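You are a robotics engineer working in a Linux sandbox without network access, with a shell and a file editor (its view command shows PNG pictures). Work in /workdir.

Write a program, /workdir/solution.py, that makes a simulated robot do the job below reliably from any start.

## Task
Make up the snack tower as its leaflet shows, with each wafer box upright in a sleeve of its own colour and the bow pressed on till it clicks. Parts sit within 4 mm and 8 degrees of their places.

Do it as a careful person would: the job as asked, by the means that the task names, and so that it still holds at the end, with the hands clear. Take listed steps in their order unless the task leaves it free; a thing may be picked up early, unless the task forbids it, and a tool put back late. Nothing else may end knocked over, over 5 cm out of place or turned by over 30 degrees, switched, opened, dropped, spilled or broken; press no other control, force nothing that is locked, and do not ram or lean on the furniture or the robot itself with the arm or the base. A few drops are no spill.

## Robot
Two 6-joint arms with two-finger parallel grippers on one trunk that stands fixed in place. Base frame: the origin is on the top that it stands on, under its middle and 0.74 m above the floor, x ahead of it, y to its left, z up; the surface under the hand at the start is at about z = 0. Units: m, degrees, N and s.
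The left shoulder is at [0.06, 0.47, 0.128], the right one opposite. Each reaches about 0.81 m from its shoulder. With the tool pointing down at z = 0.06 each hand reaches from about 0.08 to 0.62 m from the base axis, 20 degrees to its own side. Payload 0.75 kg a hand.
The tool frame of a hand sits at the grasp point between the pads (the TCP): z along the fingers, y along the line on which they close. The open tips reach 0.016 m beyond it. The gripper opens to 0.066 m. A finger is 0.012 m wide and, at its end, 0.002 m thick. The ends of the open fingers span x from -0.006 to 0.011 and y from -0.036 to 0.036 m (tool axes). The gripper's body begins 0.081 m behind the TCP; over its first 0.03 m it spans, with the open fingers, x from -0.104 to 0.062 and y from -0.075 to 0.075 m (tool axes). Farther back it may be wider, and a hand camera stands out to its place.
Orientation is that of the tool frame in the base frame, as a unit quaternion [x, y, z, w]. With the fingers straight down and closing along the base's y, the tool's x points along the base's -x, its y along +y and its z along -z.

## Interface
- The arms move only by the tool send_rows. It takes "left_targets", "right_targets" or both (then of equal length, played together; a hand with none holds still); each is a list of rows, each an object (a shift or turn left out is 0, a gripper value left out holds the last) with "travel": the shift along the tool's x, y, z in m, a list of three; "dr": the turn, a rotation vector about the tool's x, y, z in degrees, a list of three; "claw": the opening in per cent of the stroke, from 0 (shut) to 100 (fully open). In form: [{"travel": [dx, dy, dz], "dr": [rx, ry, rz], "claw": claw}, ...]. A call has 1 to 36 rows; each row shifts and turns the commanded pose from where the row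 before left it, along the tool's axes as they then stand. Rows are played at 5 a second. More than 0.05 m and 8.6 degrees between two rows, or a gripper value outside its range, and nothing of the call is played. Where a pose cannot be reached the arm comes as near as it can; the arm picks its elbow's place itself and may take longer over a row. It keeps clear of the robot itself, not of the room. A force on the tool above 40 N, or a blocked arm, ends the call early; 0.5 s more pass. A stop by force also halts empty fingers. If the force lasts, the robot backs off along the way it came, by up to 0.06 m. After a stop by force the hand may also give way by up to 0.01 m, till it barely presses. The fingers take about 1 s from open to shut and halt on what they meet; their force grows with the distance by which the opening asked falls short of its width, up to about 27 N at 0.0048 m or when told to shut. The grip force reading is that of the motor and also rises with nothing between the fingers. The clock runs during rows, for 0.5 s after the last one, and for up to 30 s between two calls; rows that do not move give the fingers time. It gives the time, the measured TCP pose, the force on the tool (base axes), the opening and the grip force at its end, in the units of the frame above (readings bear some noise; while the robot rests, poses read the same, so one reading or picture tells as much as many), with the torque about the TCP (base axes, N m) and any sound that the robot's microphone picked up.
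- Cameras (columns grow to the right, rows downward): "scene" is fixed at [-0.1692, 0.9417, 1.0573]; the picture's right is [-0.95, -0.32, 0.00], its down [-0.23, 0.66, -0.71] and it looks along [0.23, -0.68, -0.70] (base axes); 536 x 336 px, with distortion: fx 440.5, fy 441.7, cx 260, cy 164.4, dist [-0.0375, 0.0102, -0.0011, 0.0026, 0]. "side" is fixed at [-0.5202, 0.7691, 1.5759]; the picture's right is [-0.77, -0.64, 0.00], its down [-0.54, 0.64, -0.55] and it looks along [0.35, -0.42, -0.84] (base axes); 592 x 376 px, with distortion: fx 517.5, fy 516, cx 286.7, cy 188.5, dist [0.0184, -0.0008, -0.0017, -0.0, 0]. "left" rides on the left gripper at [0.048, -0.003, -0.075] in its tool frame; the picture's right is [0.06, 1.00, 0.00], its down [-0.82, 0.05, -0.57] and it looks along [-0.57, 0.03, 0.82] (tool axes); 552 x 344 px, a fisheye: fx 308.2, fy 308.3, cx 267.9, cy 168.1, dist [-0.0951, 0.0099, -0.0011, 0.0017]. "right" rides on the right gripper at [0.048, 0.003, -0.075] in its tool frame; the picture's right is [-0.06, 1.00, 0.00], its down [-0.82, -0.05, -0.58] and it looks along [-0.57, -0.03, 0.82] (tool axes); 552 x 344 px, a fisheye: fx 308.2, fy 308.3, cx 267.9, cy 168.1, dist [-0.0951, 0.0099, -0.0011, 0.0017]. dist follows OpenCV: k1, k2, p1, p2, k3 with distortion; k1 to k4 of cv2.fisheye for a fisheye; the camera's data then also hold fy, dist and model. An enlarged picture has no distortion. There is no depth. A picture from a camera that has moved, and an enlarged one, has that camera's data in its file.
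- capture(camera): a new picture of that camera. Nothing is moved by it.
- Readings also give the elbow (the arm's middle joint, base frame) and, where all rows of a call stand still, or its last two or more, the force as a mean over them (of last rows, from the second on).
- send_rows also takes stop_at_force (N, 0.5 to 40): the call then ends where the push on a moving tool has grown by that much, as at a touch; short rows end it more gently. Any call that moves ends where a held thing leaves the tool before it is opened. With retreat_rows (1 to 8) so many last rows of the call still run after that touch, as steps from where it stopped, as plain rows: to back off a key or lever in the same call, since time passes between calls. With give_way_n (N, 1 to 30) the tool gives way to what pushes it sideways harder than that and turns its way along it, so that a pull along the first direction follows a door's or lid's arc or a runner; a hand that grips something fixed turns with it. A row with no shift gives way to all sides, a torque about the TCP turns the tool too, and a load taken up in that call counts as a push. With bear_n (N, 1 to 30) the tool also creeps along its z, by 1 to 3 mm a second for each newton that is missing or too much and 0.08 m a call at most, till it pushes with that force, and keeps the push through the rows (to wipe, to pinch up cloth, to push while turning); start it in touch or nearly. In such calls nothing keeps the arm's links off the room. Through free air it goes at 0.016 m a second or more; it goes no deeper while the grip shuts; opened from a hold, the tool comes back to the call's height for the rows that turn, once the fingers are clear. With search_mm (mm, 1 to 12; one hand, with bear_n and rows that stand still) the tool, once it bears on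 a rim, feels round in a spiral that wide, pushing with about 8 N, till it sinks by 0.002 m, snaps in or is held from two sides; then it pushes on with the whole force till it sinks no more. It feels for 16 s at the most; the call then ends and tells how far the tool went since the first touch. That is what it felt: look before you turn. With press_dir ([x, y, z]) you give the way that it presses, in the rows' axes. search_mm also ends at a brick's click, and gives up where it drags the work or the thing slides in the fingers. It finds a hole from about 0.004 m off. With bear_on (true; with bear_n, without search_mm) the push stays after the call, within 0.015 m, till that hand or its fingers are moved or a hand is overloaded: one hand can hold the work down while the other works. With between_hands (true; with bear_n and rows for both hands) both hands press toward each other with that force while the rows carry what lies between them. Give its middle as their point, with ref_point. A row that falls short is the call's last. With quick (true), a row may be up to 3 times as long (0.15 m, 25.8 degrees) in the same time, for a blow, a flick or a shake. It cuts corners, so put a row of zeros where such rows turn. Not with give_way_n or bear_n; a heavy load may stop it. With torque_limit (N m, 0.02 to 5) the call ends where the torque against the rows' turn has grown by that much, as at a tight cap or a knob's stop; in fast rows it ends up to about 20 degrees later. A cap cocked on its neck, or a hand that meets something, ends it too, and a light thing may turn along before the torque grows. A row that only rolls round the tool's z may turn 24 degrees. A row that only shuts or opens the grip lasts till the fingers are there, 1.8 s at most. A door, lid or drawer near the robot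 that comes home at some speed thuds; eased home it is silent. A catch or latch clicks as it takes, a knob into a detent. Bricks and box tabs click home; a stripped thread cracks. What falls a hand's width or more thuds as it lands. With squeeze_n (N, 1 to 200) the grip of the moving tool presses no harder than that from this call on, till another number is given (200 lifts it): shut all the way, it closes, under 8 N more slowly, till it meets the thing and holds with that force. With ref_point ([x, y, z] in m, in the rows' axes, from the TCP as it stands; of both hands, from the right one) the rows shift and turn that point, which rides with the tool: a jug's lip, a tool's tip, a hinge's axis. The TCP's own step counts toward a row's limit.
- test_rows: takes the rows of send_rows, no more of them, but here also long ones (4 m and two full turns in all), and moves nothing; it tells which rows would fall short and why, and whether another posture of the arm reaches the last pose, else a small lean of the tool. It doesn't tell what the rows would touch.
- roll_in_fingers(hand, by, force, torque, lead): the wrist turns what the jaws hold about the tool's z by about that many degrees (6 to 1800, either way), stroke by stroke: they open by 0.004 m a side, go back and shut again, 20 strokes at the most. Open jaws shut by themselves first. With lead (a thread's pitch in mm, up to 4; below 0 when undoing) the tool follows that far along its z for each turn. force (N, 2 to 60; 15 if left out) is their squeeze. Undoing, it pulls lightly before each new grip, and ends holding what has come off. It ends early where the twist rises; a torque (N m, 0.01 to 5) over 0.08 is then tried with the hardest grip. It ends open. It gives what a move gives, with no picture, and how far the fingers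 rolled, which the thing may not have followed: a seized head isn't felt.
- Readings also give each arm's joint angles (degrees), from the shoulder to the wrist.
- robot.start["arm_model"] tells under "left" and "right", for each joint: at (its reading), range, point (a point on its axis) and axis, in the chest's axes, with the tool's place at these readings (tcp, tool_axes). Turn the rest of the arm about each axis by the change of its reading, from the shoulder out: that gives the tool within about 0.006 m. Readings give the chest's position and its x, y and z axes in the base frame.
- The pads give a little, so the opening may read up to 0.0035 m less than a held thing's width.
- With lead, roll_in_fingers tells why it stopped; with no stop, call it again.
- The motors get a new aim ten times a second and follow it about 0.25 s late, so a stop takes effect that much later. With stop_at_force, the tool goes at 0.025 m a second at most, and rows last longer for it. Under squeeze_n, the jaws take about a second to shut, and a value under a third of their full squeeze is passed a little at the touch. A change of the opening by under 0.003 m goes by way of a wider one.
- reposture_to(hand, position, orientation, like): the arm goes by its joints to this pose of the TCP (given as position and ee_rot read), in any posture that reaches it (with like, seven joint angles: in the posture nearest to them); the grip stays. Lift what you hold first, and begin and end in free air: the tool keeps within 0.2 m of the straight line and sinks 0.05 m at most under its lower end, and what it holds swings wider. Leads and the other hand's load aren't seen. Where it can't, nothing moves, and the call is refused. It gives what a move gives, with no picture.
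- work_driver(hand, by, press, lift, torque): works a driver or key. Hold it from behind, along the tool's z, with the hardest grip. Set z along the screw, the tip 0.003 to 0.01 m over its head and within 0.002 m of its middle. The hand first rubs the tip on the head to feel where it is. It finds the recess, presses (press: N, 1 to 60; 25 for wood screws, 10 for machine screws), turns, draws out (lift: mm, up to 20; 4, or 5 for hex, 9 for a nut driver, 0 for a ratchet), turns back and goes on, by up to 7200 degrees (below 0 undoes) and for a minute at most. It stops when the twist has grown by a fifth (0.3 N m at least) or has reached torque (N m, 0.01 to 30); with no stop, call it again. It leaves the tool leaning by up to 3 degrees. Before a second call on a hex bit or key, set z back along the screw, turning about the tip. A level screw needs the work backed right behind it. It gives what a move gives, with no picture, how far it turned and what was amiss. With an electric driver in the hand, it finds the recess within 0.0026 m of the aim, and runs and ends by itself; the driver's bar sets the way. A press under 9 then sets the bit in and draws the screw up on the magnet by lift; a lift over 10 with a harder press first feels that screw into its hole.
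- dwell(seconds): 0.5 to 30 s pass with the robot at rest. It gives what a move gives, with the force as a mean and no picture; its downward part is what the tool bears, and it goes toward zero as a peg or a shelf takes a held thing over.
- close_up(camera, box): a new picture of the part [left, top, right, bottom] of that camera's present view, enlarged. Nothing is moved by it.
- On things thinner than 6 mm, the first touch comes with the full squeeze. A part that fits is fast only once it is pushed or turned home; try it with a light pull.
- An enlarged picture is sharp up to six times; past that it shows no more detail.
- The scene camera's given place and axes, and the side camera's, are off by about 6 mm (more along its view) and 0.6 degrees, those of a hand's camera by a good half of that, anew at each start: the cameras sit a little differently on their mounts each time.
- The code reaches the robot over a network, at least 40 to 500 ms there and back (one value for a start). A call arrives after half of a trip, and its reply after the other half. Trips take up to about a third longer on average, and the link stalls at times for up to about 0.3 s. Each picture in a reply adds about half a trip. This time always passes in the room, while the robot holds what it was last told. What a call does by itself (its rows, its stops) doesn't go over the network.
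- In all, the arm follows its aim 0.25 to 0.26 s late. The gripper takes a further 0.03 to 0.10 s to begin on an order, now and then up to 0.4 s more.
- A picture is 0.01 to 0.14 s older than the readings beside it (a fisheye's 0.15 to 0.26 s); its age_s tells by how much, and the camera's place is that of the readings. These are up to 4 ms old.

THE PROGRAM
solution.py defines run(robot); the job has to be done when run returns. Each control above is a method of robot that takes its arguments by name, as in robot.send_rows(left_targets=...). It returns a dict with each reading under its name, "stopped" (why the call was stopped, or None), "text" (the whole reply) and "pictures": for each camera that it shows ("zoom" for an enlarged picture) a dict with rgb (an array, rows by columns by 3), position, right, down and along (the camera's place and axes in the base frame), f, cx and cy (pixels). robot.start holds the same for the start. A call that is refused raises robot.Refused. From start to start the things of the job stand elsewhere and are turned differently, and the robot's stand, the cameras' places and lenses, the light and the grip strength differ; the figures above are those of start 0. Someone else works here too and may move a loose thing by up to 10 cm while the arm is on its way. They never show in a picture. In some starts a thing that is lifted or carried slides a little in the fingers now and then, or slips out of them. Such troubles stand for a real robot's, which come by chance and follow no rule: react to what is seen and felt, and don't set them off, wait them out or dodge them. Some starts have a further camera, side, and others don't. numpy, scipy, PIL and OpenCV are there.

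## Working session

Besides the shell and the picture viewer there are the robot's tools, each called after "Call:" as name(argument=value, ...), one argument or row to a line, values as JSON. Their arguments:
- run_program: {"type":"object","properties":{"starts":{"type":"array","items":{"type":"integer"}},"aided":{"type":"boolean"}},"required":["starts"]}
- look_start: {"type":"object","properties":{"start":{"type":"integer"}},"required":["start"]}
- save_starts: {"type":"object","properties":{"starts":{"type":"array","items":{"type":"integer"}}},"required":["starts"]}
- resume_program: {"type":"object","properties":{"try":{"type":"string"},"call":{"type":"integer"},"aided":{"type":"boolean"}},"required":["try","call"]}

Start 0 reads:
time_s: 0.0
left_position: [0.3637, 0.3646, 0.2497]
left_ee_rot: [0.0, 1.0, 0.002, -0.003]
left_ft_force: [-0.6, -0.2, -0.2]
left_torque: [0.01, 0.04, 0.02]
left_gripper_width: 0.066
left_grasp_force: 0.1
left_joint angles: [19.2, -6.7, 0.0, 93.6, -0.1, 93.7, 19.1]
left_elbow: [0.0826, 0.4607, 0.4341]
right_position: [0.29, -0.0122, 0.2493]
right_ee_rot: [-0.001, 1.0, -0.002, -0.002]
right_ft_force: [0.3, 0.1, 0.8]
right_torque: [0.04, 0.04, -0.01]
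right_gripper_width: 0.066
right_grasp_force: 0.1
right_joint angles: [63.3, 43.9, 0.0, 17.0, 0.1, 119.4, 63.2]
right_elbow: [0.1721, -0.245, 0.302]
chest position: [0.0001, 0.0001, 0.1279]
chest axes: [[1.0, 0.0004, 0.0], [-0.0004, 1.0, 0.0], [0.0, 0.0, 1.0]]
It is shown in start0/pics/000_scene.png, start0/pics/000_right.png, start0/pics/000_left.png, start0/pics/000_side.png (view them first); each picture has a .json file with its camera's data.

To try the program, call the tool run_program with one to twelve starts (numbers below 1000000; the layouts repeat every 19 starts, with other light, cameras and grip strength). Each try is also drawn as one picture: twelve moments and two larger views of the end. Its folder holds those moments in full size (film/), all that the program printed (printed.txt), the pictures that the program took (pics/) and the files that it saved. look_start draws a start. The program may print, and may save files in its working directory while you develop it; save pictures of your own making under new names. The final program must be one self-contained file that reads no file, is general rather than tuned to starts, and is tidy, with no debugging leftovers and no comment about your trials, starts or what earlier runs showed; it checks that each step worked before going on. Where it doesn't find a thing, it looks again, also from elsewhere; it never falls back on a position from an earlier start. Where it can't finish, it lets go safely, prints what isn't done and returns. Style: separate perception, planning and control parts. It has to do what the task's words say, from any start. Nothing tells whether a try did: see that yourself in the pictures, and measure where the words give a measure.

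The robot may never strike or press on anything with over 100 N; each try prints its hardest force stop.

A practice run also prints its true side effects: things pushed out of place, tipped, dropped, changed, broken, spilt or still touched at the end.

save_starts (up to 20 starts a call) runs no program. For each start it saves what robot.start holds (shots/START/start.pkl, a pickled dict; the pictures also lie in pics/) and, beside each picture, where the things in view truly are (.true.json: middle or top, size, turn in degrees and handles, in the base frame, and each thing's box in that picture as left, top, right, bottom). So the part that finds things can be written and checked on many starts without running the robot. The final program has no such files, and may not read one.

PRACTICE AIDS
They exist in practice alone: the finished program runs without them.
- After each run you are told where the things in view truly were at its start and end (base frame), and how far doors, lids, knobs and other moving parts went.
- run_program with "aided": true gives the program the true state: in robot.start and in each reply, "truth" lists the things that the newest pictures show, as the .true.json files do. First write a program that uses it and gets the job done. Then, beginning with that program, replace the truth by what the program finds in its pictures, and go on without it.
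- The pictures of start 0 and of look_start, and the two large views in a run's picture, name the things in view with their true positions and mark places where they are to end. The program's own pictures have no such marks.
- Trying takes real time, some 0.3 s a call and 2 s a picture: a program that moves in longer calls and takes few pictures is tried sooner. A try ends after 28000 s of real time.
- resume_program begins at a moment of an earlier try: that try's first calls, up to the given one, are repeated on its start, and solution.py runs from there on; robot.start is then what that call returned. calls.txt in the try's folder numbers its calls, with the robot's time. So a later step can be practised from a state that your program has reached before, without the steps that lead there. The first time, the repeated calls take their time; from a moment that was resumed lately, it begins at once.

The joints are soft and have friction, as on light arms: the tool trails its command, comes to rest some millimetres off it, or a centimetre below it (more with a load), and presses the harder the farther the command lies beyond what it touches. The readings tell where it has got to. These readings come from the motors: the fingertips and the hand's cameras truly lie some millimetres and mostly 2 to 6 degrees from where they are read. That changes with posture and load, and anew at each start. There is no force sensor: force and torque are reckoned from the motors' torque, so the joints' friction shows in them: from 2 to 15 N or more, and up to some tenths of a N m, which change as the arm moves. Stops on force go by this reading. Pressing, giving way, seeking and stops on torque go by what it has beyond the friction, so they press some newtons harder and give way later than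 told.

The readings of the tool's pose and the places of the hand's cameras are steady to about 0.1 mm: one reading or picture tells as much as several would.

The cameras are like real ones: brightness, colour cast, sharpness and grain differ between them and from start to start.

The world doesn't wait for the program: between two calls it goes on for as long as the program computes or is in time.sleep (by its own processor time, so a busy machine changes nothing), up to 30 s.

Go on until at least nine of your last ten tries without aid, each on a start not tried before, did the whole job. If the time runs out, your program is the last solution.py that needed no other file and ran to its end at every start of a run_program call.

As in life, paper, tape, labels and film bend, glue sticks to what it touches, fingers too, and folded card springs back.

```bash
cd /workdir; ls -laR . | head -50; cat start0/pics/*.json; nproc; free -g; python3 -c "import cv2, numpy, scipy; print(cv2.__version__, numpy.__version__, scipy.__version__)"
```

```text
.:
total 16
drwxr-xr-x  4 agent agent 4096 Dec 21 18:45 .
drwxr-xr-x 22 root  root  4096 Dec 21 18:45 ..
drwxr-xr-x  2 agent agent 4096 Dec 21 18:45 pics
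drwxr-xr-x  3 agent agent 4096 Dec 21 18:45 start0

./pics:
total 8
drwxr-xr-x 2 agent agent 4096 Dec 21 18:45 .
drwxr-xr-x 4 agent agent 4096 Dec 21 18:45 ..

./start0:
total 12
drwxr-xr-x 3 agent agent 4096 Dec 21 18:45 .
drwxr-xr-x 4 agent agent 4096 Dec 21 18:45 ..
drwxr-xr-x 2 agent agent 4096 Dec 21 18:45 pics

./start0/pics:
total 1132
drwxr-xr-x 2 agent agent   4096 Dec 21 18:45 .
drwxr-xr-x 3 agent agent   4096 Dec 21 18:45 ..
-rw-r--r-- 1 agent agent    275 Jan  1  1970 000_left.json
-rw-r--r-- 1 agent agent 238822 Jan  1  1970 000_left.png
-rw-r--r-- 1 agent agent    276 Jan  1  1970 000_right.json
-rw-r--r-- 1 agent agent 270749 Jan  1  1970 000_right.png
-rw-r--r-- 1 agent agent    279 Jan  1  1970 000_scene.json
-rw-r--r-- 1 agent agent 272672 Jan  1  1970 000_scene.png
-rw-r--r-- 1 agent agent    277 Jan  1  1970 000_side.json
-rw-r--r-- 1 agent agent 342916 Jan  1  1970 000_side.png
{"position": [0.3153, 0.3603, 0.3239], "right": [-0.0592, 0.9982, 0.0054], "down": [0.8216, 0.0457, 0.5682], "along": [0.5669, 0.0381, -0.8229], "f": 308.2, "cx": 267.9, "cy": 168.1, "fy": 308.3, "dist": [-0.0951, 0.0099, -0.0011, 0.0017], "model": "fisheye", "age_s": 0.213}{"position": [0.2417, -0.0096, 0.3232], "right": [0.0572, 0.9983, -0.0031], "down": [0.819, -0.0452, 0.5721], "along": [0.571, -0.0353, -0.8202], "f": 308.2, "cx": 267.9, "cy": 168.1, "fy": 308.3, "dist": [-0.0951, 0.0099, -0.0011, 0.0017], "model": "fisheye", "age_s": 0.214}{"position": [-0.1692, 0.9417, 1.0573], "right": [-0.9464, -0.3229, 0.0], "down": [-0.2261, 0.6628, -0.7138], "along": [0.2305, -0.6756, -0.7003], "f": 440.5, "cx": 260.0, "cy": 164.4, "fy": 441.7, "dist": [-0.0375, 0.0102, -0.0011, 0.0026, 0], "model": "radial", "age_s": 0.096}{"position": [-0.5202, 0.7691, 1.5759], "right": [-0.7658,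 -0.6431, 0.0], "down": [-0.5373, 0.6398, -0.5495], "along": [0.3534, -0.4208, -0.8355], "f": 517.5, "cx": 286.7, "cy": 188.5, "fy": 516.0, "dist": [0.0184, -0.0008, -0.0017, -0.0, 0], "model": "radial", "age_s": 0.096}2
               total        used        free      shared  buff/cache   available
Mem:               3           0           3           0           0           3
Swap:              0           0           0
4.12.0 2.3.5 1.16.1
```

View /workdir/start0/pics/000_scene.png

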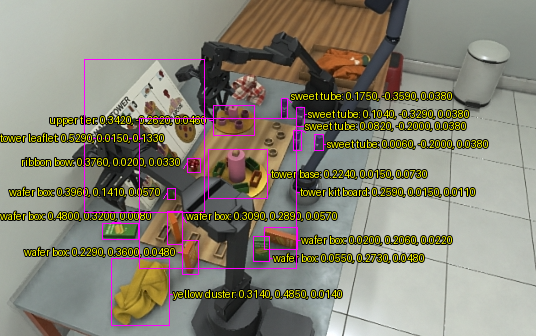

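View /workdir/start0/pics/000_right.png

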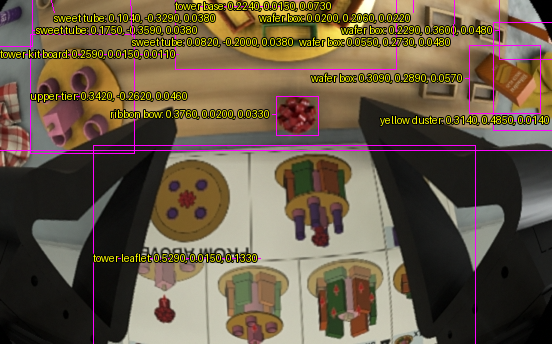

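View /workdir/start0/pics/000_left.png

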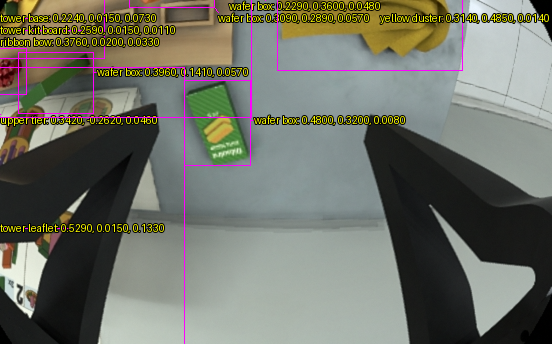

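View /workdir/start0/pics/000_side.png

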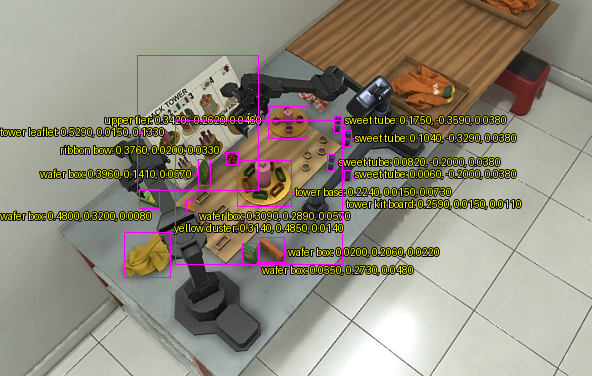

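Call:
save_starts(
  starts=[0,1,2,3,4,5,6,7,8,9,10,11,12,13,14,15,16,17,18],
)

```text
shots/0: start.pkl, pics/000_scene.true.json, pics/000_right.true.json, pics/000_left.true.json, pics/000_side.true.json
shots/1: start.pkl, pics/000_scene.true.json, pics/000_right.true.json, pics/000_left.true.json, pics/000_side.true.json
shots/2: start.pkl, pics/000_scene.true.json, pics/000_right.true.json, pics/000_left.true.json, pics/000_side.true.json
shots/3: start.pkl, pics/000_scene.true.json, pics/000_right.true.json, pics/000_left.true.json, pics/000_side.true.json
shots/4: start.pkl, pics/000_scene.true.json, pics/000_right.true.json, pics/000_left.true.json, pics/000_side.true.json
shots/5: start.pkl, pics/000_scene.true.json, pics/000_right.true.json, pics/000_left.true.json, pics/000_side.true.json
shots/6: start.pkl, pics/000_scene.true.json, pics/000_right.true.json, pics/000_left.true.json, pics/000_side.true.json
shots/7: start.pkl, pics/000_scene.true.json, pics/000_right.true.json, pics/000_left.true.json, pics/000_side.true.json
shots/8: start.pkl, pics/000_scene.true.json, pics/000_right.true.json, pics/000_left.true.json, pics/000_side.true.json
shots/9: start.pkl, pics/000_scene.true.json, pics/000_right.true.json, pics/000_left.true.json, pics/000_side.true.json
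shots/10: start.pkl, pics/000_scene.true.json, pics/000_right.true.json, pics/000_left.true.json, pics/000_side.true.json
shots/11: start.pkl, pics/000_scene.true.json, pics/000_right.true.json, pics/000_left.true.json, pics/000_side.true.json
shots/12: start.pkl, pics/000_scene.true.json, pics/000_right.true.json, pics/000_left.true.json, pics/000_side.true.json
shots/13: start.pkl, pics/000_scene.true.json, pics/000_right.true.json, pics/000_left.true.json, pics/000_side.true.json
shots/14: start.pkl, pics/000_scene.true.json, pics/000_right.true.json, pics/000_left.true.json, pics/000_side.true.json
shots/15: start.pkl, pics/000_scene.true.json, pics/000_right.true.json, pics/000_left.true.json, pics/000_side.true.json
shots/16: start.pkl, pics/000_scene.true.json, pics/000_right.true.json, pics/000_left.true.json, pics/000_side.true.json
shots/17: start.pkl, pics/000_scene.true.json, pics/000_right.true.json, pics/000_left.true.json, pics/000_side.true.json
shots/18: start.pkl, pics/000_scene.true.json, pics/000_right.true.json, pics/000_left.true.json, pics/000_side.true.json
```

```bash
cd /workdir; ls shots/0 shots/0/pics shots/1/pics; cat shots/0/pics/000_scene.true.json; echo; python3 -c "
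import pickle,numpy as np
d=pickle.load(open('shots/0/start.pkl','rb'))
for k,v in d.items():
    if k=='pictures':
        for c,p in v.items(): print(c,{kk:(vv.shape if kk=='rgb' else vv) for kk,vv in p.items()})
    else: print(k,':',v)
"
```

```text
shots/0:
pics
start.pkl

shots/0/pics:
000_left.json
000_left.png
000_left.true.json
000_right.json
000_right.png
000_right.true.json
000_scene.json
000_scene.png
000_scene.true.json
000_side.json
000_side.png
000_side.true.json

shots/1/pics:
000_left.json
000_left.png
000_left.true.json
000_right.json
000_right.png
000_right.true.json
000_scene.json
000_scene.png
000_scene.true.json
000_side.json
000_side.png
000_side.true.json
{"time_s": 0.0, "things": [{"name": "tower base", "centre": [0.224, 0.015, 0.073], "size": [0.196, 0.196, 0.127], "yaw": -90.0, "tilt": 0, "foot_top_z": [0.009, 0.136], "box": [208, 149, 267, 198]}, {"name": "wafer box", "centre": [0.229, 0.36, 0.048], "size": [0.044, 0.016, 0.095], "yaw": 92.0, "tilt": 0, "foot_top_z": [0.0, 0.095], "box": [182, 240, 198, 274]}, {"name": "wafer box", "centre": [0.48, 0.32, 0.008], "size": [0.044, 0.016, 0.095], "yaw": -73.0, "tilt": 90, "foot_top_z": [0.0, 0.016], "box": [102, 223, 138, 239]}, {"name": "wafer box", "centre": [0.309, 0.289, 0.057], "size": [0.044, 0.016, 0.095], "yaw": -45.0, "tilt": 0, "foot_top_z": [0.009, 0.104], "box": [167, 211, 182, 244]}, {"name": "wafer box", "centre": [0.396, 0.141, 0.057], "size": [0.044, 0.016, 0.095], "yaw": -71.0, "tilt": 0, "foot_top_z": [0.009, 0.104], "box": [167, 188, 175, 199]}, {"name": "wafer box", "centre": [0.02, 0.206, 0.022], "size": [0.044, 0.016, 0.095], "yaw": 179.0, "tilt": 90, "foot_top_z": [0.0, 0.044], "box": [264, 227, 297, 249]}, {"name": "wafer box", "centre": [0.055, 0.273, 0.048], "size": [0.044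, 0.016, 0.095], "yaw": -165.0, "tilt": 0, "foot_top_z": [0.0, 0.095], "box": [253, 236, 269, 261]}, {"name": "upper tier", "centre": [0.342, -0.262, 0.046], "size": [0.156, 0.156, 0.073], "yaw": 90.0, "tilt": 0, "foot_top_z": [0.009, 0.082], "box": [213, 105, 254, 135]}, {"name": "sweet tube", "centre": [0.104, -0.329, 0.038], "size": [0.022, 0.022, 0.076], "yaw": 106.0, "tilt": 0, "foot_top_z": [0.0, 0.076], "box": [296, 107, 304, 126]}, {"name": "sweet tube", "centre": [0.006, -0.2, 0.038], "size": [0.022, 0.022, 0.076], "yaw": 41.0, "tilt": 0, "foot_top_z": [0.0, 0.076], "box": [314, 134, 323, 150]}, {"name": "sweet tube", "centre": [0.175, -0.359, 0.038], "size": [0.022, 0.022, 0.076], "yaw": 157.0, "tilt": 0, "foot_top_z": [0.0, 0.076], "box": [281, 98, 287, 118]}, {"name": "sweet tube", "centre": [0.082, -0.2, 0.038], "size": [0.022, 0.022, 0.076], "yaw": -149.0, "tilt": 0, "foot_top_z": [0.0, 0.076], "box": [293, 130, 301, 150]}, {"name": "ribbon bow", "centre": [0.376, 0.02, 0.033], "size": [0.042, 0.042, 0.047], "yaw": -171.0, "tilt": 0, "foot_top_z": [0.009, 0.056], "box": [187, 158, 200, 172]}, {"name": "tower kit board", "centre": [0.259, 0.015, 0.011], "size": [0.64, 0.3, 0.021], "yaw": -90.0, "tilt": 0, "foot_top_z": [0.0, 0.021], "box": [139, 118, 296, 268]}, {"name": "yellow duster", "centre": [0.314, 0.485, 0.014], "corners": [[0.279, 0.538, 0.017], [0.292, 0.376, 0.001], [0.379, 0.385, 0.004], [0.366, 0.553, 0.007]], "top_z": 0.05, "box": [111, 258, 169, 325]}, {"name": "tower leaflet", "centre": [0.529, 0.015, 0.133], "size": [0.42, 0.193, 0.265], "yaw": -90.0, "tilt": 0, "foot_top_z": [0.0, 0.265], "box": [84, 59, 204, 212]}]}
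stopped : None
text : time_s: 0.0
left_position: [0.3637, 0.3646, 0.2497]
left_ee_rot: [0.0, 1.0, 0.002, -0.003]
left_ft_force: [-0.6, -0.2, -0.2]
left_torque: [0.01, 0.04, 0.02]
left_gripper_width: 0.066
left_grasp_force: 0.1
left_joint angles: [19.2, -6.7, 0.0, 93.6, -0.1, 93.7, 19.1]
left_elbow: [0.0826, 0.4607, 0.4341]
right_position: [0.29, -0.0122, 0.2493]
right_ee_rot: [-0.001, 1.0, -0.002, -0.002]
right_ft_force: [0.3, 0.1, 0.8]
right_torque: [0.04, 0.04, -0.01]
right_gripper_width: 0.066
right_grasp_force: 0.1
right_joint angles: [63.3, 43.9, 0.0, 17.0, 0.1, 119.4, 63.2]
right_elbow: [0.1721, -0.245, 0.302]
chest position: [0.0001, 0.0001, 0.1279]
chest axes: [[1.0, 0.0004, 0.0], [-0.0004, 1.0, 0.0], [0.0, 0.0, 1.0]]
time_s : 0.0
left_position : [0.3637, 0.3646, 0.2497]
left_ee_rot : [0.0, 1.0, 0.002, -0.003]
left_ft_force : [-0.6, -0.2, -0.2]
left_torque : [0.01, 0.04, 0.02]
left_gripper_width : 0.066
left_grasp_force : 0.1
left_joint angles : [19.2, -6.7, 0.0, 93.6, -0.1, 93.7, 19.1]
left_elbow : [0.0826, 0.4607, 0.4341]
right_position : [0.29, -0.0122, 0.2493]
right_ee_rot : [-0.001, 1.0, -0.002, -0.002]
right_ft_force : [0.3, 0.1, 0.8]
right_torque : [0.04, 0.04, -0.01]
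right_gripper_width : 0.066
right_grasp_force : 0.1
right_joint angles : [63.3, 43.9, 0.0, 17.0, 0.1, 119.4, 63.2]
right_elbow : [0.1721, -0.245, 0.302]
chest position : [0.0001, 0.0001, 0.1279]
chest axes : [[1.0, 0.0004, 0.0], [-0.0004, 1.0, 0.0], [0.0, 0.0, 1.0]]
scene {'position': array([-0.1692,  0.9417,  1.0573]), 'right': array([-0.9464, -0.3229,  0.    ]), 'down': array([-0.2261,  0.6628, -0.7138]), 'along': array([ 0.2305, -0.6756, -0.7003]), 'f': 440.5, 'cx': 260.0, 'cy': 164.4, 'fy': 441.7, 'dist': array([-0.0375,  0.0102, -0.0011,  0.0026,  0.    ]), 'model': 'radial', 'age_s': 0.096, 'rgb': (336, 536, 3)}
right {'position': array([ 0.2417, -0.0096,  0.3232]), 'right': array([ 0.0572,  0.9983, -0.0031]), 'down': array([ 0.819 , -0.0452,  0.5721]), 'along': array([ 0.571 , -0.0353, -0.8202]), 'f': 308.2, 'cx': 267.9, 'cy': 168.1, 'fy': 308.3, 'dist': array([-0.0951,  0.0099, -0.0011,  0.0017]), 'model': 'fisheye', 'age_s': 0.214, 'rgb': (344, 552, 3)}
left {'position': array([0.3153, 0.3603, 0.3239]), 'right': array([-0.0592,  0.9982,  0.0054]), 'down': array([0.8216, 0.0457, 0.5682]), 'along': array([ 0.5669,  0.0381, -0.8229]), 'f': 308.2, 'cx': 267.9, 'cy': 168.1, 'fy': 308.3, 'dist': array([-0.0951,  0.0099, -0.0011,  0.0017]), 'model': 'fisheye', 'age_s': 0.213, 'rgb': (344, 552, 3)}
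side {'position': array([-0.5202,  0.7691,  1.5759]), 'right': array([-0.7658, -0.6431,  0.    ]), 'down': array([-0.5373,  0.6398, -0.5495]), 'along': array([ 0.3534, -0.4208, -0.8355]), 'f': 517.5, 'cx': 286.7, 'cy': 188.5, 'fy': 516.0, 'dist': array([ 0.0184, -0.0008, -0.0017, -0.    ,  0.    ]), 'model': 'radial', 'age_s': 0.096, 'rgb': (376, 592, 3)}
arm_model : {'left': {'at': [19.17, -6.75, 0.0, 93.61, -0.06, 93.69, 19.06], 'range': [[-175.0, 175.0], [-104.0, 70.0], [0.0, 0.0], [2.0, 178.0], [-175.0, 175.0], [-105.0, 126.0], [-175.0, 175.0]], 'point': [[0.06, 0.47, -0.048], [0.06, 0.47, 0.0], [0.06, 0.47, 0.0], [0.0826, 0.4622, 0.305], [0.2712, 0.3966, 0.3159], [0.3655, 0.3638, 0.3214], [0.3646, 0.3642, 0.2167]], 'axis': [[0.0, 0.0, -1.0], [0.3284, 0.9445, 0.0], [0.0, 0.0, 0.0], [0.3284, 0.9445, 0.0], [-0.9431, 0.3279, -0.0548], [0.3284, 0.9445, 0.001], [0.0086, -0.0041, 1.0]], 'slides': [False, False, False, False, False, False, False], 'tcp': [0.3638, 0.3646, 0.1217], 'tool_axes': [[-1.0, 0.0011, 0.0078], [0.0012, 1.0, 0.0041], [-0.0078, 0.0041, -1.0]]}, 'right': {'at': [63.28, 43.89, 0.0, 16.98, 0.11, 119.41, 63.19], 'range': [[-175.0, 175.0], [-104.0, 70.0], [0.0, 0.0], [2.0, 178.0], [-175.0, 175.0], [-105.0, 126.0], [-175.0, 175.0]], 'point': [[0.06, -0.47, -0.048], [0.06, -0.47, 0.0], [0.06, -0.47, 0.0], [0.1728, -0.2459, 0.175], [0.2514, -0.0899, 0.2723], [0.2906, -0.0118, 0.321], [0.2903, -0.0122, 0.2163]], 'axis': [[0.0, 0.0, 1.0], [-0.8932, 0.4496, 0.0], [0.0, 0.0, 0.0], [-0.8932, 0.4496, 0.0], [0.3928, 0.7802, 0.4868], [-0.8936, 0.4488, 0.0017], [-0.0037, -0.0035, -1.0]], 'slides': [False, False, False, False, False, False, False], 'tcp': [0.29, -0.0125, 0.1213], 'tool_axes': [[-1.0, -0.0017, 0.0029], [-0.0017, 1.0, -0.0035], [-0.0029, -0.0035, -1.0]]}}
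```

```bash
cd /workdir; cat > dump.py <<'E'
import json,glob,pickle,sys
for s in map(int,sys.argv[1:]):
    d=pickle.load(open(f'shots/{s}/start.pkl','rb'))
    th={}
    for f in sorted(glob.glob(f'shots/{s}/pics/*.true.json')):
        for t in json.load(open(f))['things']:
            th[(t['name'],tuple(t['centre']))]=t
    print('== start',s,list(d['pictures']),'L',d['left_position'],'R',d['right_position'],'chest',d['chest position'], 'scene',d['pictures']['scene']['position'])
    for k,t in sorted(th.items()):
        print('  ',t['name'],t['centre'],t.get('size'),t.get('yaw'),t.get('tilt'),t.get('foot_top_z'))
E
python3 dump.py 1 2 3 4 5 6 7 8 9
```

```text
== start 1 ['scene', 'right', 'left', 'side'] L [0.2821, 0.2149, 0.3075] R [0.2879, -0.0376, 0.2479] chest [-0.0001, 0.0, 0.128] scene [ 0.1716 -1.1432  1.4704]
   ribbon bow [0.373, 0.15, 0.033] [0.042, 0.042, 0.047] -154.0 0 [0.009, 0.056]
   sweet tube [0.069, -0.165, 0.038] [0.022, 0.022, 0.076] -60.0 0 [0.0, 0.076]
   sweet tube [0.114, -0.317, 0.038] [0.022, 0.022, 0.076] 38.0 0 [0.0, 0.076]
   sweet tube [0.278, 0.104, 0.047] [0.022, 0.022, 0.076] -162.0 0 [0.009, 0.085]
   sweet tube [0.425, -0.069, 0.047] [0.022, 0.022, 0.076] -120.0 0 [0.009, 0.085]
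   tower base [0.274, -0.035, 0.073] [0.196, 0.196, 0.127] -90.0 0 [0.009, 0.136]
   tower kit board [0.309, -0.035, 0.011] [0.64, 0.3, 0.021] -90.0 0 [0.0, 0.021]
   tower leaflet [0.579, -0.004, 0.133] [0.42, 0.193, 0.265] -90.0 0 [0.0, 0.265]
   upper tier [0.392, -0.343, 0.046] [0.156, 0.156, 0.073] 92.0 0 [0.009, 0.082]
   wafer box [0.071, 0.105, 0.008] [0.044, 0.016, 0.095] 107.0 90 [0.0, 0.016]
   wafer box [0.075, 0.255, 0.008] [0.044, 0.016, 0.095] -89.0 90 [0.0, 0.016]
   wafer box [0.087, 0.205, 0.022] [0.044, 0.016, 0.095] 7.0 90 [0.0, 0.044]
   wafer box [0.421, -0.019, 0.057] [0.044, 0.016, 0.095] -100.0 0 [0.009, 0.104]
   wafer box [0.422, 0.356, 0.01] [0.044, 0.016, 0.095] 165.0 90 [0.001, 0.018]
   wafer box [0.538, 0.293, 0.008] [0.044, 0.016, 0.095] -83.0 90 [0.0, 0.016]
   yellow duster [0.364, 0.435, 0.013] None None None None
== start 2 ['scene', 'right', 'left', 'side'] L [0.3216, 0.2677, 0.2507] R [0.286, -0.0496, 0.291] chest [0.0001, -0.0, 0.1281] scene [ 0.4099 -0.6233  0.8217]
   ribbon bow [0.591, 0.326, 0.024] [0.042, 0.042, 0.047] 50.0 0 [0.0, 0.047]
   sweet tube [0.154, -0.251, 0.038] [0.022, 0.022, 0.076] 114.0 0 [0.0, 0.076]
   sweet tube [0.201, -0.327, 0.038] [0.022, 0.022, 0.076] 89.0 0 [0.0, 0.076]
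   sweet tube [0.226, -0.217, 0.047] [0.022, 0.022, 0.076] -34.0 0 [0.009, 0.085]
   sweet tube [0.37, -0.328, 0.038] [0.022, 0.022, 0.076] -144.0 0 [0.0, 0.076]
   tower base [0.353, -0.012, 0.073] [0.196, 0.196, 0.127] -85.0 0 [0.009, 0.136]
   tower kit board [0.359, 0.015, 0.011] [0.64, 0.3, 0.021] -90.0 0 [0.0, 0.021]
   tower leaflet [0.631, 0.001, 0.133] [0.42, 0.193, 0.265] -92.0 0 [0.0, 0.265]
   upper tier [0.414, -0.21, 0.046] [0.156, 0.156, 0.073] -90.0 0 [0.009, 0.082]
   wafer box [0.137, 0.278, 0.048] [0.044, 0.016, 0.095] -104.0 0 [0.0, 0.095]
   wafer box [0.328, 0.194, 0.057] [0.044, 0.016, 0.095] -94.0 0 [0.009, 0.104]
   wafer box [0.339, 0.401, 0.009] [0.044, 0.016, 0.095] -177.0 90 [0.0, 0.017]
   wafer box [0.397, 0.13, 0.057] [0.044, 0.016, 0.095] -102.0 0 [0.009, 0.104]
   wafer box [0.402, 0.274, 0.057] [0.044, 0.016, 0.095] -47.0 0 [0.009, 0.104]
   wafer box [0.491, 0.233, 0.057] [0.044, 0.016, 0.095] -128.0 0 [0.009, 0.104]
   yellow duster [0.415, 0.485, 0.013] None None None None
== start 3 ['scene', 'right', 'left', 'side'] L [0.2758, 0.09, 0.288] R [0.306, -0.1773, 0.249] chest [-0.0001, -0.0, 0.1279] scene [-0.1646  0.4163  0.9404]
   red dishcloth [0.398, -0.514, 0.019] None None None None
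   ribbon bow [0.422, -0.052, 0.033] [0.042, 0.042, 0.047] -2.0 0 [0.009, 0.056]
   sweet tube [0.115, -0.144, 0.038] [0.022, 0.022, 0.076] -126.0 0 [0.0, 0.076]
   sweet tube [0.192, -0.408, 0.011] [0.022, 0.022, 0.076] -1.0 90 [-0.005, 0.026]
   sweet tube [0.228, 0.098, 0.047] [0.022, 0.022, 0.076] 103.0 0 [0.009, 0.085]
   sweet tube [0.438, -0.128, 0.047] [0.022, 0.022, 0.076] -126.0 0 [0.009, 0.085]
   tower base [0.274, -0.035, 0.073] [0.196, 0.196, 0.127] -90.0 0 [0.009, 0.136]
   tower kit board [0.309, -0.035, 0.011] [0.64, 0.3, 0.021] -90.0 0 [0.0, 0.021]
   tower leaflet [0.579, -0.029, 0.133] [0.42, 0.193, 0.265] -92.0 0 [0.0, 0.265]
   upper tier [0.364, -0.26, 0.046] [0.156, 0.156, 0.073] -90.0 0 [0.009, 0.082]
   wafer box [0.048, 0.243, 0.008] [0.044, 0.016, 0.095] -47.0 90 [0.0, 0.016]
   wafer box [0.122, 0.21, 0.013] [0.044, 0.016, 0.095] 151.0 93 [0.0, 0.026]
   wafer box [0.179, 0.145, 0.057] [0.044, 0.016, 0.095] 29.0 0 [0.009, 0.104]
   wafer box [0.393, 0.102, 0.057] [0.044, 0.016, 0.095] 53.0 0 [0.009, 0.104]
   wafer box [0.411, 0.047, 0.057] [0.044, 0.016, 0.095] -174.0 0 [0.009, 0.104]
   wafer box [0.515, 0.239, 0.048] [0.044, 0.016, 0.095] 57.0 0 [0.0, 0.095]
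== start 4 ['scene', 'right', 'left', 'side'] L [0.3045, 0.1815, 0.277] R [0.3441, -0.0858, 0.2485] chest [0.0003, 0.0001, 0.1279] scene [-0.3038 -0.5676  0.7442]
   ribbon bow [0.267, 0.155, 0.033] [0.042, 0.042, 0.047] 12.0 0 [0.009, 0.056]
   sweet tube [0.076, -0.269, 0.038] [0.022, 0.022, 0.076] -66.0 0 [0.0, 0.076]
   sweet tube [0.078, -0.18, 0.038] [0.022, 0.022, 0.076] 117.0 0 [0.0, 0.076]
   sweet tube [0.118, -0.359, 0.038] [0.022, 0.022, 0.076] -166.0 0 [0.0, 0.076]
   sweet tube [0.415, -0.066, 0.047] [0.022, 0.022, 0.076] -68.0 0 [0.009, 0.085]
   tower base [0.188, -0.007, 0.073] [0.196, 0.196, 0.127] -103.0 0 [0.009, 0.136]
   tower kit board [0.309, -0.035, 0.011] [0.64, 0.3, 0.021] -90.0 0 [0.0, 0.021]
   tower leaflet [0.579, -0.026, 0.133] [0.42, 0.193, 0.265] -91.0 0 [0.0, 0.265]
   upper tier [0.364, -0.26, 0.046] [0.156, 0.156, 0.073] -90.0 0 [0.009, 0.082]
   wafer box [0.162, 0.157, 0.057] [0.044, 0.016, 0.095] 80.0 0 [0.009, 0.104]
   wafer box [0.257, 0.269, 0.057] [0.044, 0.016, 0.095] -155.0 0 [0.009, 0.104]
   wafer box [0.338, 0.22, 0.057] [0.044, 0.016, 0.095] 58.0 0 [0.009, 0.104]
   wafer box [0.351, -0.008, 0.057] [0.044, 0.016, 0.095] 99.0 0 [0.009, 0.104]
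   wafer box [0.396, -0.117, 0.057] [0.044, 0.016, 0.095] -154.0 0 [0.009, 0.104]
   wafer box [0.446, 0.175, 0.057] [0.044, 0.016, 0.095] 79.0 0 [0.009, 0.104]
   yellow duster [0.365, 0.435, 0.014] None None None None
== start 5 ['scene', 'right', 'left', 'side'] L [0.2808, 0.2168, 0.3166] R [0.2889, -0.0288, 0.2482] chest [0.0, -0.0002, 0.128] scene [-0.2754 -0.5438  0.809 ]
   ribbon bow [0.422, 0.298, 0.024] [0.042, 0.042, 0.047] 166.0 0 [0.0, 0.047]
   sweet tube [-0.003, -0.115, 0.038] [0.022, 0.022, 0.076] 8.0 0 [0.0, 0.076]
   sweet tube [0.139, -0.327, 0.038] [0.022, 0.022, 0.076] 130.0 0 [0.0, 0.076]
   sweet tube [0.177, -0.395, 0.038] [0.022, 0.022, 0.076] 42.0 0 [0.0, 0.076]
   sweet tube [0.182, -0.243, 0.047] [0.022, 0.022, 0.076] 59.0 0 [0.009, 0.085]
   tower base [0.253, 0.018, 0.073] [0.196, 0.196, 0.127] 4.0 0 [0.009, 0.136]
   tower kit board [0.259, 0.015, 0.011] [0.64, 0.3, 0.021] -90.0 0 [0.0, 0.021]
   tower leaflet [0.529, 0.015, 0.133] [0.42, 0.193, 0.265] -90.0 0 [0.0, 0.265]
   upper tier [0.32, -0.194, 0.046] [0.156, 0.156, 0.073] -177.0 0 [0.009, 0.082]
   wafer box [0.042, 0.285, 0.008] [0.044, 0.016, 0.095] 103.0 90 [0.0, 0.016]
   wafer box [0.11, 0.196, 0.057] [0.044, 0.016, 0.095] -130.0 0 [0.009, 0.104]
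   wafer box [0.22, 0.301, 0.057] [0.044, 0.016, 0.095] 69.0 0 [0.009, 0.104]
   wafer box [0.242, 0.243, 0.057] [0.044, 0.016, 0.095] -149.0 0 [0.009, 0.104]
   wafer box [0.285, 0.326, 0.057] [0.044, 0.016, 0.095] 94.0 0 [0.009, 0.104]
   wafer box [0.302, 0.153, 0.057] [0.044, 0.016, 0.095] 157.0 0 [0.009, 0.104]
   yellow duster [0.315, 0.485, 0.014] None None None None
== start 6 ['scene', 'right', 'left', 'side'] L [0.3065, 0.178, 0.25] R [0.2883, -0.0324, 0.2474] chest [0.0001, 0.0001, 0.1281] scene [-0.0805 -1.0139  0.8914]
   ribbon bow [0.442, 0.114, 0.033] [0.042, 0.042, 0.047] -91.0 0 [0.009, 0.056]
   sweet tube [0.168, -0.194, 0.047] [0.022, 0.022, 0.076] -34.0 0 [0.009, 0.085]
   sweet tube [0.259, -0.186, 0.047] [0.022, 0.022, 0.076] -156.0 0 [0.009, 0.085]
   sweet tube [0.341, -0.374, 0.038] [0.022, 0.022, 0.076] 104.0 0 [0.0, 0.076]
   sweet tube [0.452, -0.105, 0.047] [0.022, 0.022, 0.076] -127.0 0 [0.009, 0.085]
   tower base [0.212, 0.002, 0.073] [0.196, 0.196, 0.127] -169.0 0 [0.009, 0.136]
   tower kit board [0.309, -0.035, 0.011] [0.64, 0.3, 0.021] -90.0 0 [0.0, 0.021]
   tower leaflet [0.585, -0.039, 0.133] [0.42, 0.193, 0.265] -90.0 0 [0.0, 0.265]
   upper tier [0.364, -0.26, 0.046] [0.156, 0.156, 0.073] -90.0 0 [0.009, 0.082]
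   wafer box [0.074, 0.139, 0.022] [0.044, 0.016, 0.095] -89.0 90 [0.0, 0.044]
   wafer box [0.088, 0.327, 0.048] [0.044, 0.016, 0.095] 105.0 0 [0.0, 0.095]
   wafer box [0.262, 0.254, 0.057] [0.044, 0.016, 0.095] 142.0 0 [0.009, 0.104]
   wafer box [0.371, 0.11, 0.057] [0.044, 0.016, 0.095] -164.0 0 [0.009, 0.104]
   wafer box [0.534, 0.306, 0.048] [0.044, 0.016, 0.095] -108.0 0 [0.0, 0.095]
   wafer box [0.535, 0.239, 0.008] [0.044, 0.016, 0.095] 85.0 90 [0.0, 0.016]
   yellow duster [0.364, 0.435, 0.014] None None None None
== start 7 ['scene', 'right', 'left', 'side'] L [0.3155, 0.2759, 0.3198] R [0.2883, -0.0342, 0.2469] chest [0.0002, 0.0001, 0.1282] scene [-0.3205  0.5408  0.6939]
   ribbon bow [0.248, 0.146, 0.033] [0.042, 0.042, 0.047] 155.0 0 [0.009, 0.056]
   sweet tube [0.114, -0.32, 0.011] [0.022, 0.022, 0.076] 90.0 90 [-0.004, 0.026]
   sweet tube [0.204, -0.379, 0.038] [0.022, 0.022, 0.076] 95.0 0 [0.0, 0.076]
   sweet tube [0.243, -0.273, 0.047] [0.022, 0.022, 0.076] 38.0 0 [0.009, 0.085]
   sweet tube [0.425, -0.118, 0.047] [0.022, 0.022, 0.076] 159.0 0 [0.009, 0.085]
   tower base [0.274, -0.035, 0.073] [0.196, 0.196, 0.127] -90.0 0 [0.009, 0.136]
   tower kit board [0.309, -0.035, 0.011] [0.64, 0.3, 0.021] -90.0 0 [0.0, 0.021]
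   tower leaflet [0.579, -0.051, 0.133] [0.42, 0.193, 0.265] -88.0 0 [0.0, 0.265]
   upper tier [0.364, -0.26, 0.046] [0.156, 0.156, 0.073] -90.0 0 [0.009, 0.082]
   wafer box [0.162, 0.26, 0.057] [0.044, 0.016, 0.095] -35.0 0 [0.009, 0.104]
   wafer box [0.175, 0.141, 0.057] [0.044, 0.016, 0.095] 107.0 0 [0.009, 0.104]
   wafer box [0.232, 0.359, 0.048] [0.044, 0.016, 0.095] -48.0 0 [0.0, 0.095]
   wafer box [0.264, 0.216, 0.057] [0.044, 0.016, 0.095] 61.0 0 [0.009, 0.104]
   wafer box [0.315, 0.361, 0.015] [0.044, 0.016, 0.095] 162.0 82 [0.0, 0.03]
   wafer box [0.449, 0.276, 0.057] [0.044, 0.016, 0.095] -48.0 0 [0.009, 0.104]
   yellow duster [0.365, 0.435, 0.013] None None None None
== start 8 ['scene', 'right', 'left', 'side'] L [0.3157, 0.1609, 0.2498] R [0.3375, -0.1088, 0.2478] chest [0.0, 0.0001, 0.1279] scene [-0.1792 -0.4123  0.9531]
   ribbon bow [0.405, -0.133, 0.033] [0.042, 0.042, 0.047] -81.0 0 [0.009, 0.056]
   sweet tube [0.149, -0.197, 0.038] [0.022, 0.022, 0.076] -99.0 0 [0.0, 0.076]
   sweet tube [0.161, -0.014, 0.038] [0.022, 0.022, 0.076] -178.0 0 [0.0, 0.076]
   sweet tube [0.229, -0.193, 0.047] [0.022, 0.022, 0.076] -15.0 0 [0.009, 0.085]
   sweet tube [0.461, -0.057, 0.047] [0.022, 0.022, 0.076] -126.0 0 [0.009, 0.085]
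   tower base [0.324, 0.015, 0.073] [0.196, 0.196, 0.127] -90.0 0 [0.009, 0.136]
   tower kit board [0.359, 0.015, 0.011] [0.64, 0.3, 0.021] -90.0 0 [0.0, 0.021]
   tower leaflet [0.624, 0.064, 0.133] [0.42, 0.193, 0.265] -89.0 0 [0.0, 0.265]
   upper tier [0.388, -0.298, 0.046] [0.156, 0.156, 0.073] -89.0 0 [0.009, 0.082]
   wafer box [0.123, 0.163, 0.048] [0.044, 0.016, 0.095] 108.0 0 [0.0, 0.095]
   wafer box [0.146, 0.268, 0.048] [0.044, 0.016, 0.095] -94.0 0 [0.0, 0.095]
   wafer box [0.189, 0.419, 0.008] [0.044, 0.016, 0.095] 24.0 90 [0.0, 0.016]
   wafer box [0.226, 0.269, 0.057] [0.044, 0.016, 0.095] -70.0 0 [0.009, 0.104]
   wafer box [0.332, 0.315, 0.057] [0.044, 0.016, 0.095] 61.0 0 [0.009, 0.104]
   wafer box [0.492, 0.211, 0.057] [0.044, 0.016, 0.095] 72.0 0 [0.009, 0.104]
   yellow duster [0.414, 0.486, 0.014] None None None None
== start 9 ['scene', 'right', 'left', 'side'] L [0.3028, 0.1852, 0.2947] R [0.2885, -0.0295, 0.2481] chest [0.0001, 0.0002, 0.128] scene [0.5196 0.6892 1.1943]
   ribbon bow [0.454, 0.278, 0.033] [0.042, 0.042, 0.047] -90.0 0 [0.009, 0.056]
   sweet tube [0.065, -0.145, 0.038] [0.022, 0.022, 0.076] -140.0 0 [0.0, 0.076]
   sweet tube [0.098, -0.264, 0.038] [0.022, 0.022, 0.076] -11.0 0 [0.0, 0.076]
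   sweet tube [0.11, -0.189, 0.011] [0.022, 0.022, 0.076] 91.0 90 [-0.005, 0.026]
   sweet tube [0.305, -0.137, 0.047] [0.022, 0.022, 0.076] 139.0 0 [0.009, 0.085]
   tower base [0.214, 0.043, 0.073] [0.196, 0.196, 0.127] 83.0 0 [0.009, 0.136]
   tower kit board [0.309, 0.015, 0.011] [0.64, 0.3, 0.021] -90.0 0 [0.0, 0.021]
   tower leaflet [0.576, 0.031, 0.133] [0.42, 0.193, 0.265] -90.0 0 [0.0, 0.265]
   upper tier [0.35, -0.284, 0.046] [0.156, 0.156, 0.073] 104.0 0 [0.009, 0.082]
   wafer box [0.09, 0.314, 0.008] [0.044, 0.016, 0.095] 75.0 90 [0.0, 0.016]
   wafer box [0.164, 0.212, 0.057] [0.044, 0.016, 0.095] -83.0 0 [0.009, 0.104]
   wafer box [0.247, 0.193, 0.057] [0.044, 0.016, 0.095] 74.0 0 [0.009, 0.104]
   wafer box [0.369, 0.246, 0.057] [0.044, 0.016, 0.095] 41.0 0 [0.009, 0.104]
   wafer box [0.38, 0.068, 0.057] [0.044, 0.016, 0.095] -110.0 0 [0.009, 0.104]
   wafer box [0.403, 0.003, 0.057] [0.044, 0.016, 0.095] -47.0 0 [0.009, 0.104]
   yellow duster [0.364, 0.485, 0.014] None None None None
```

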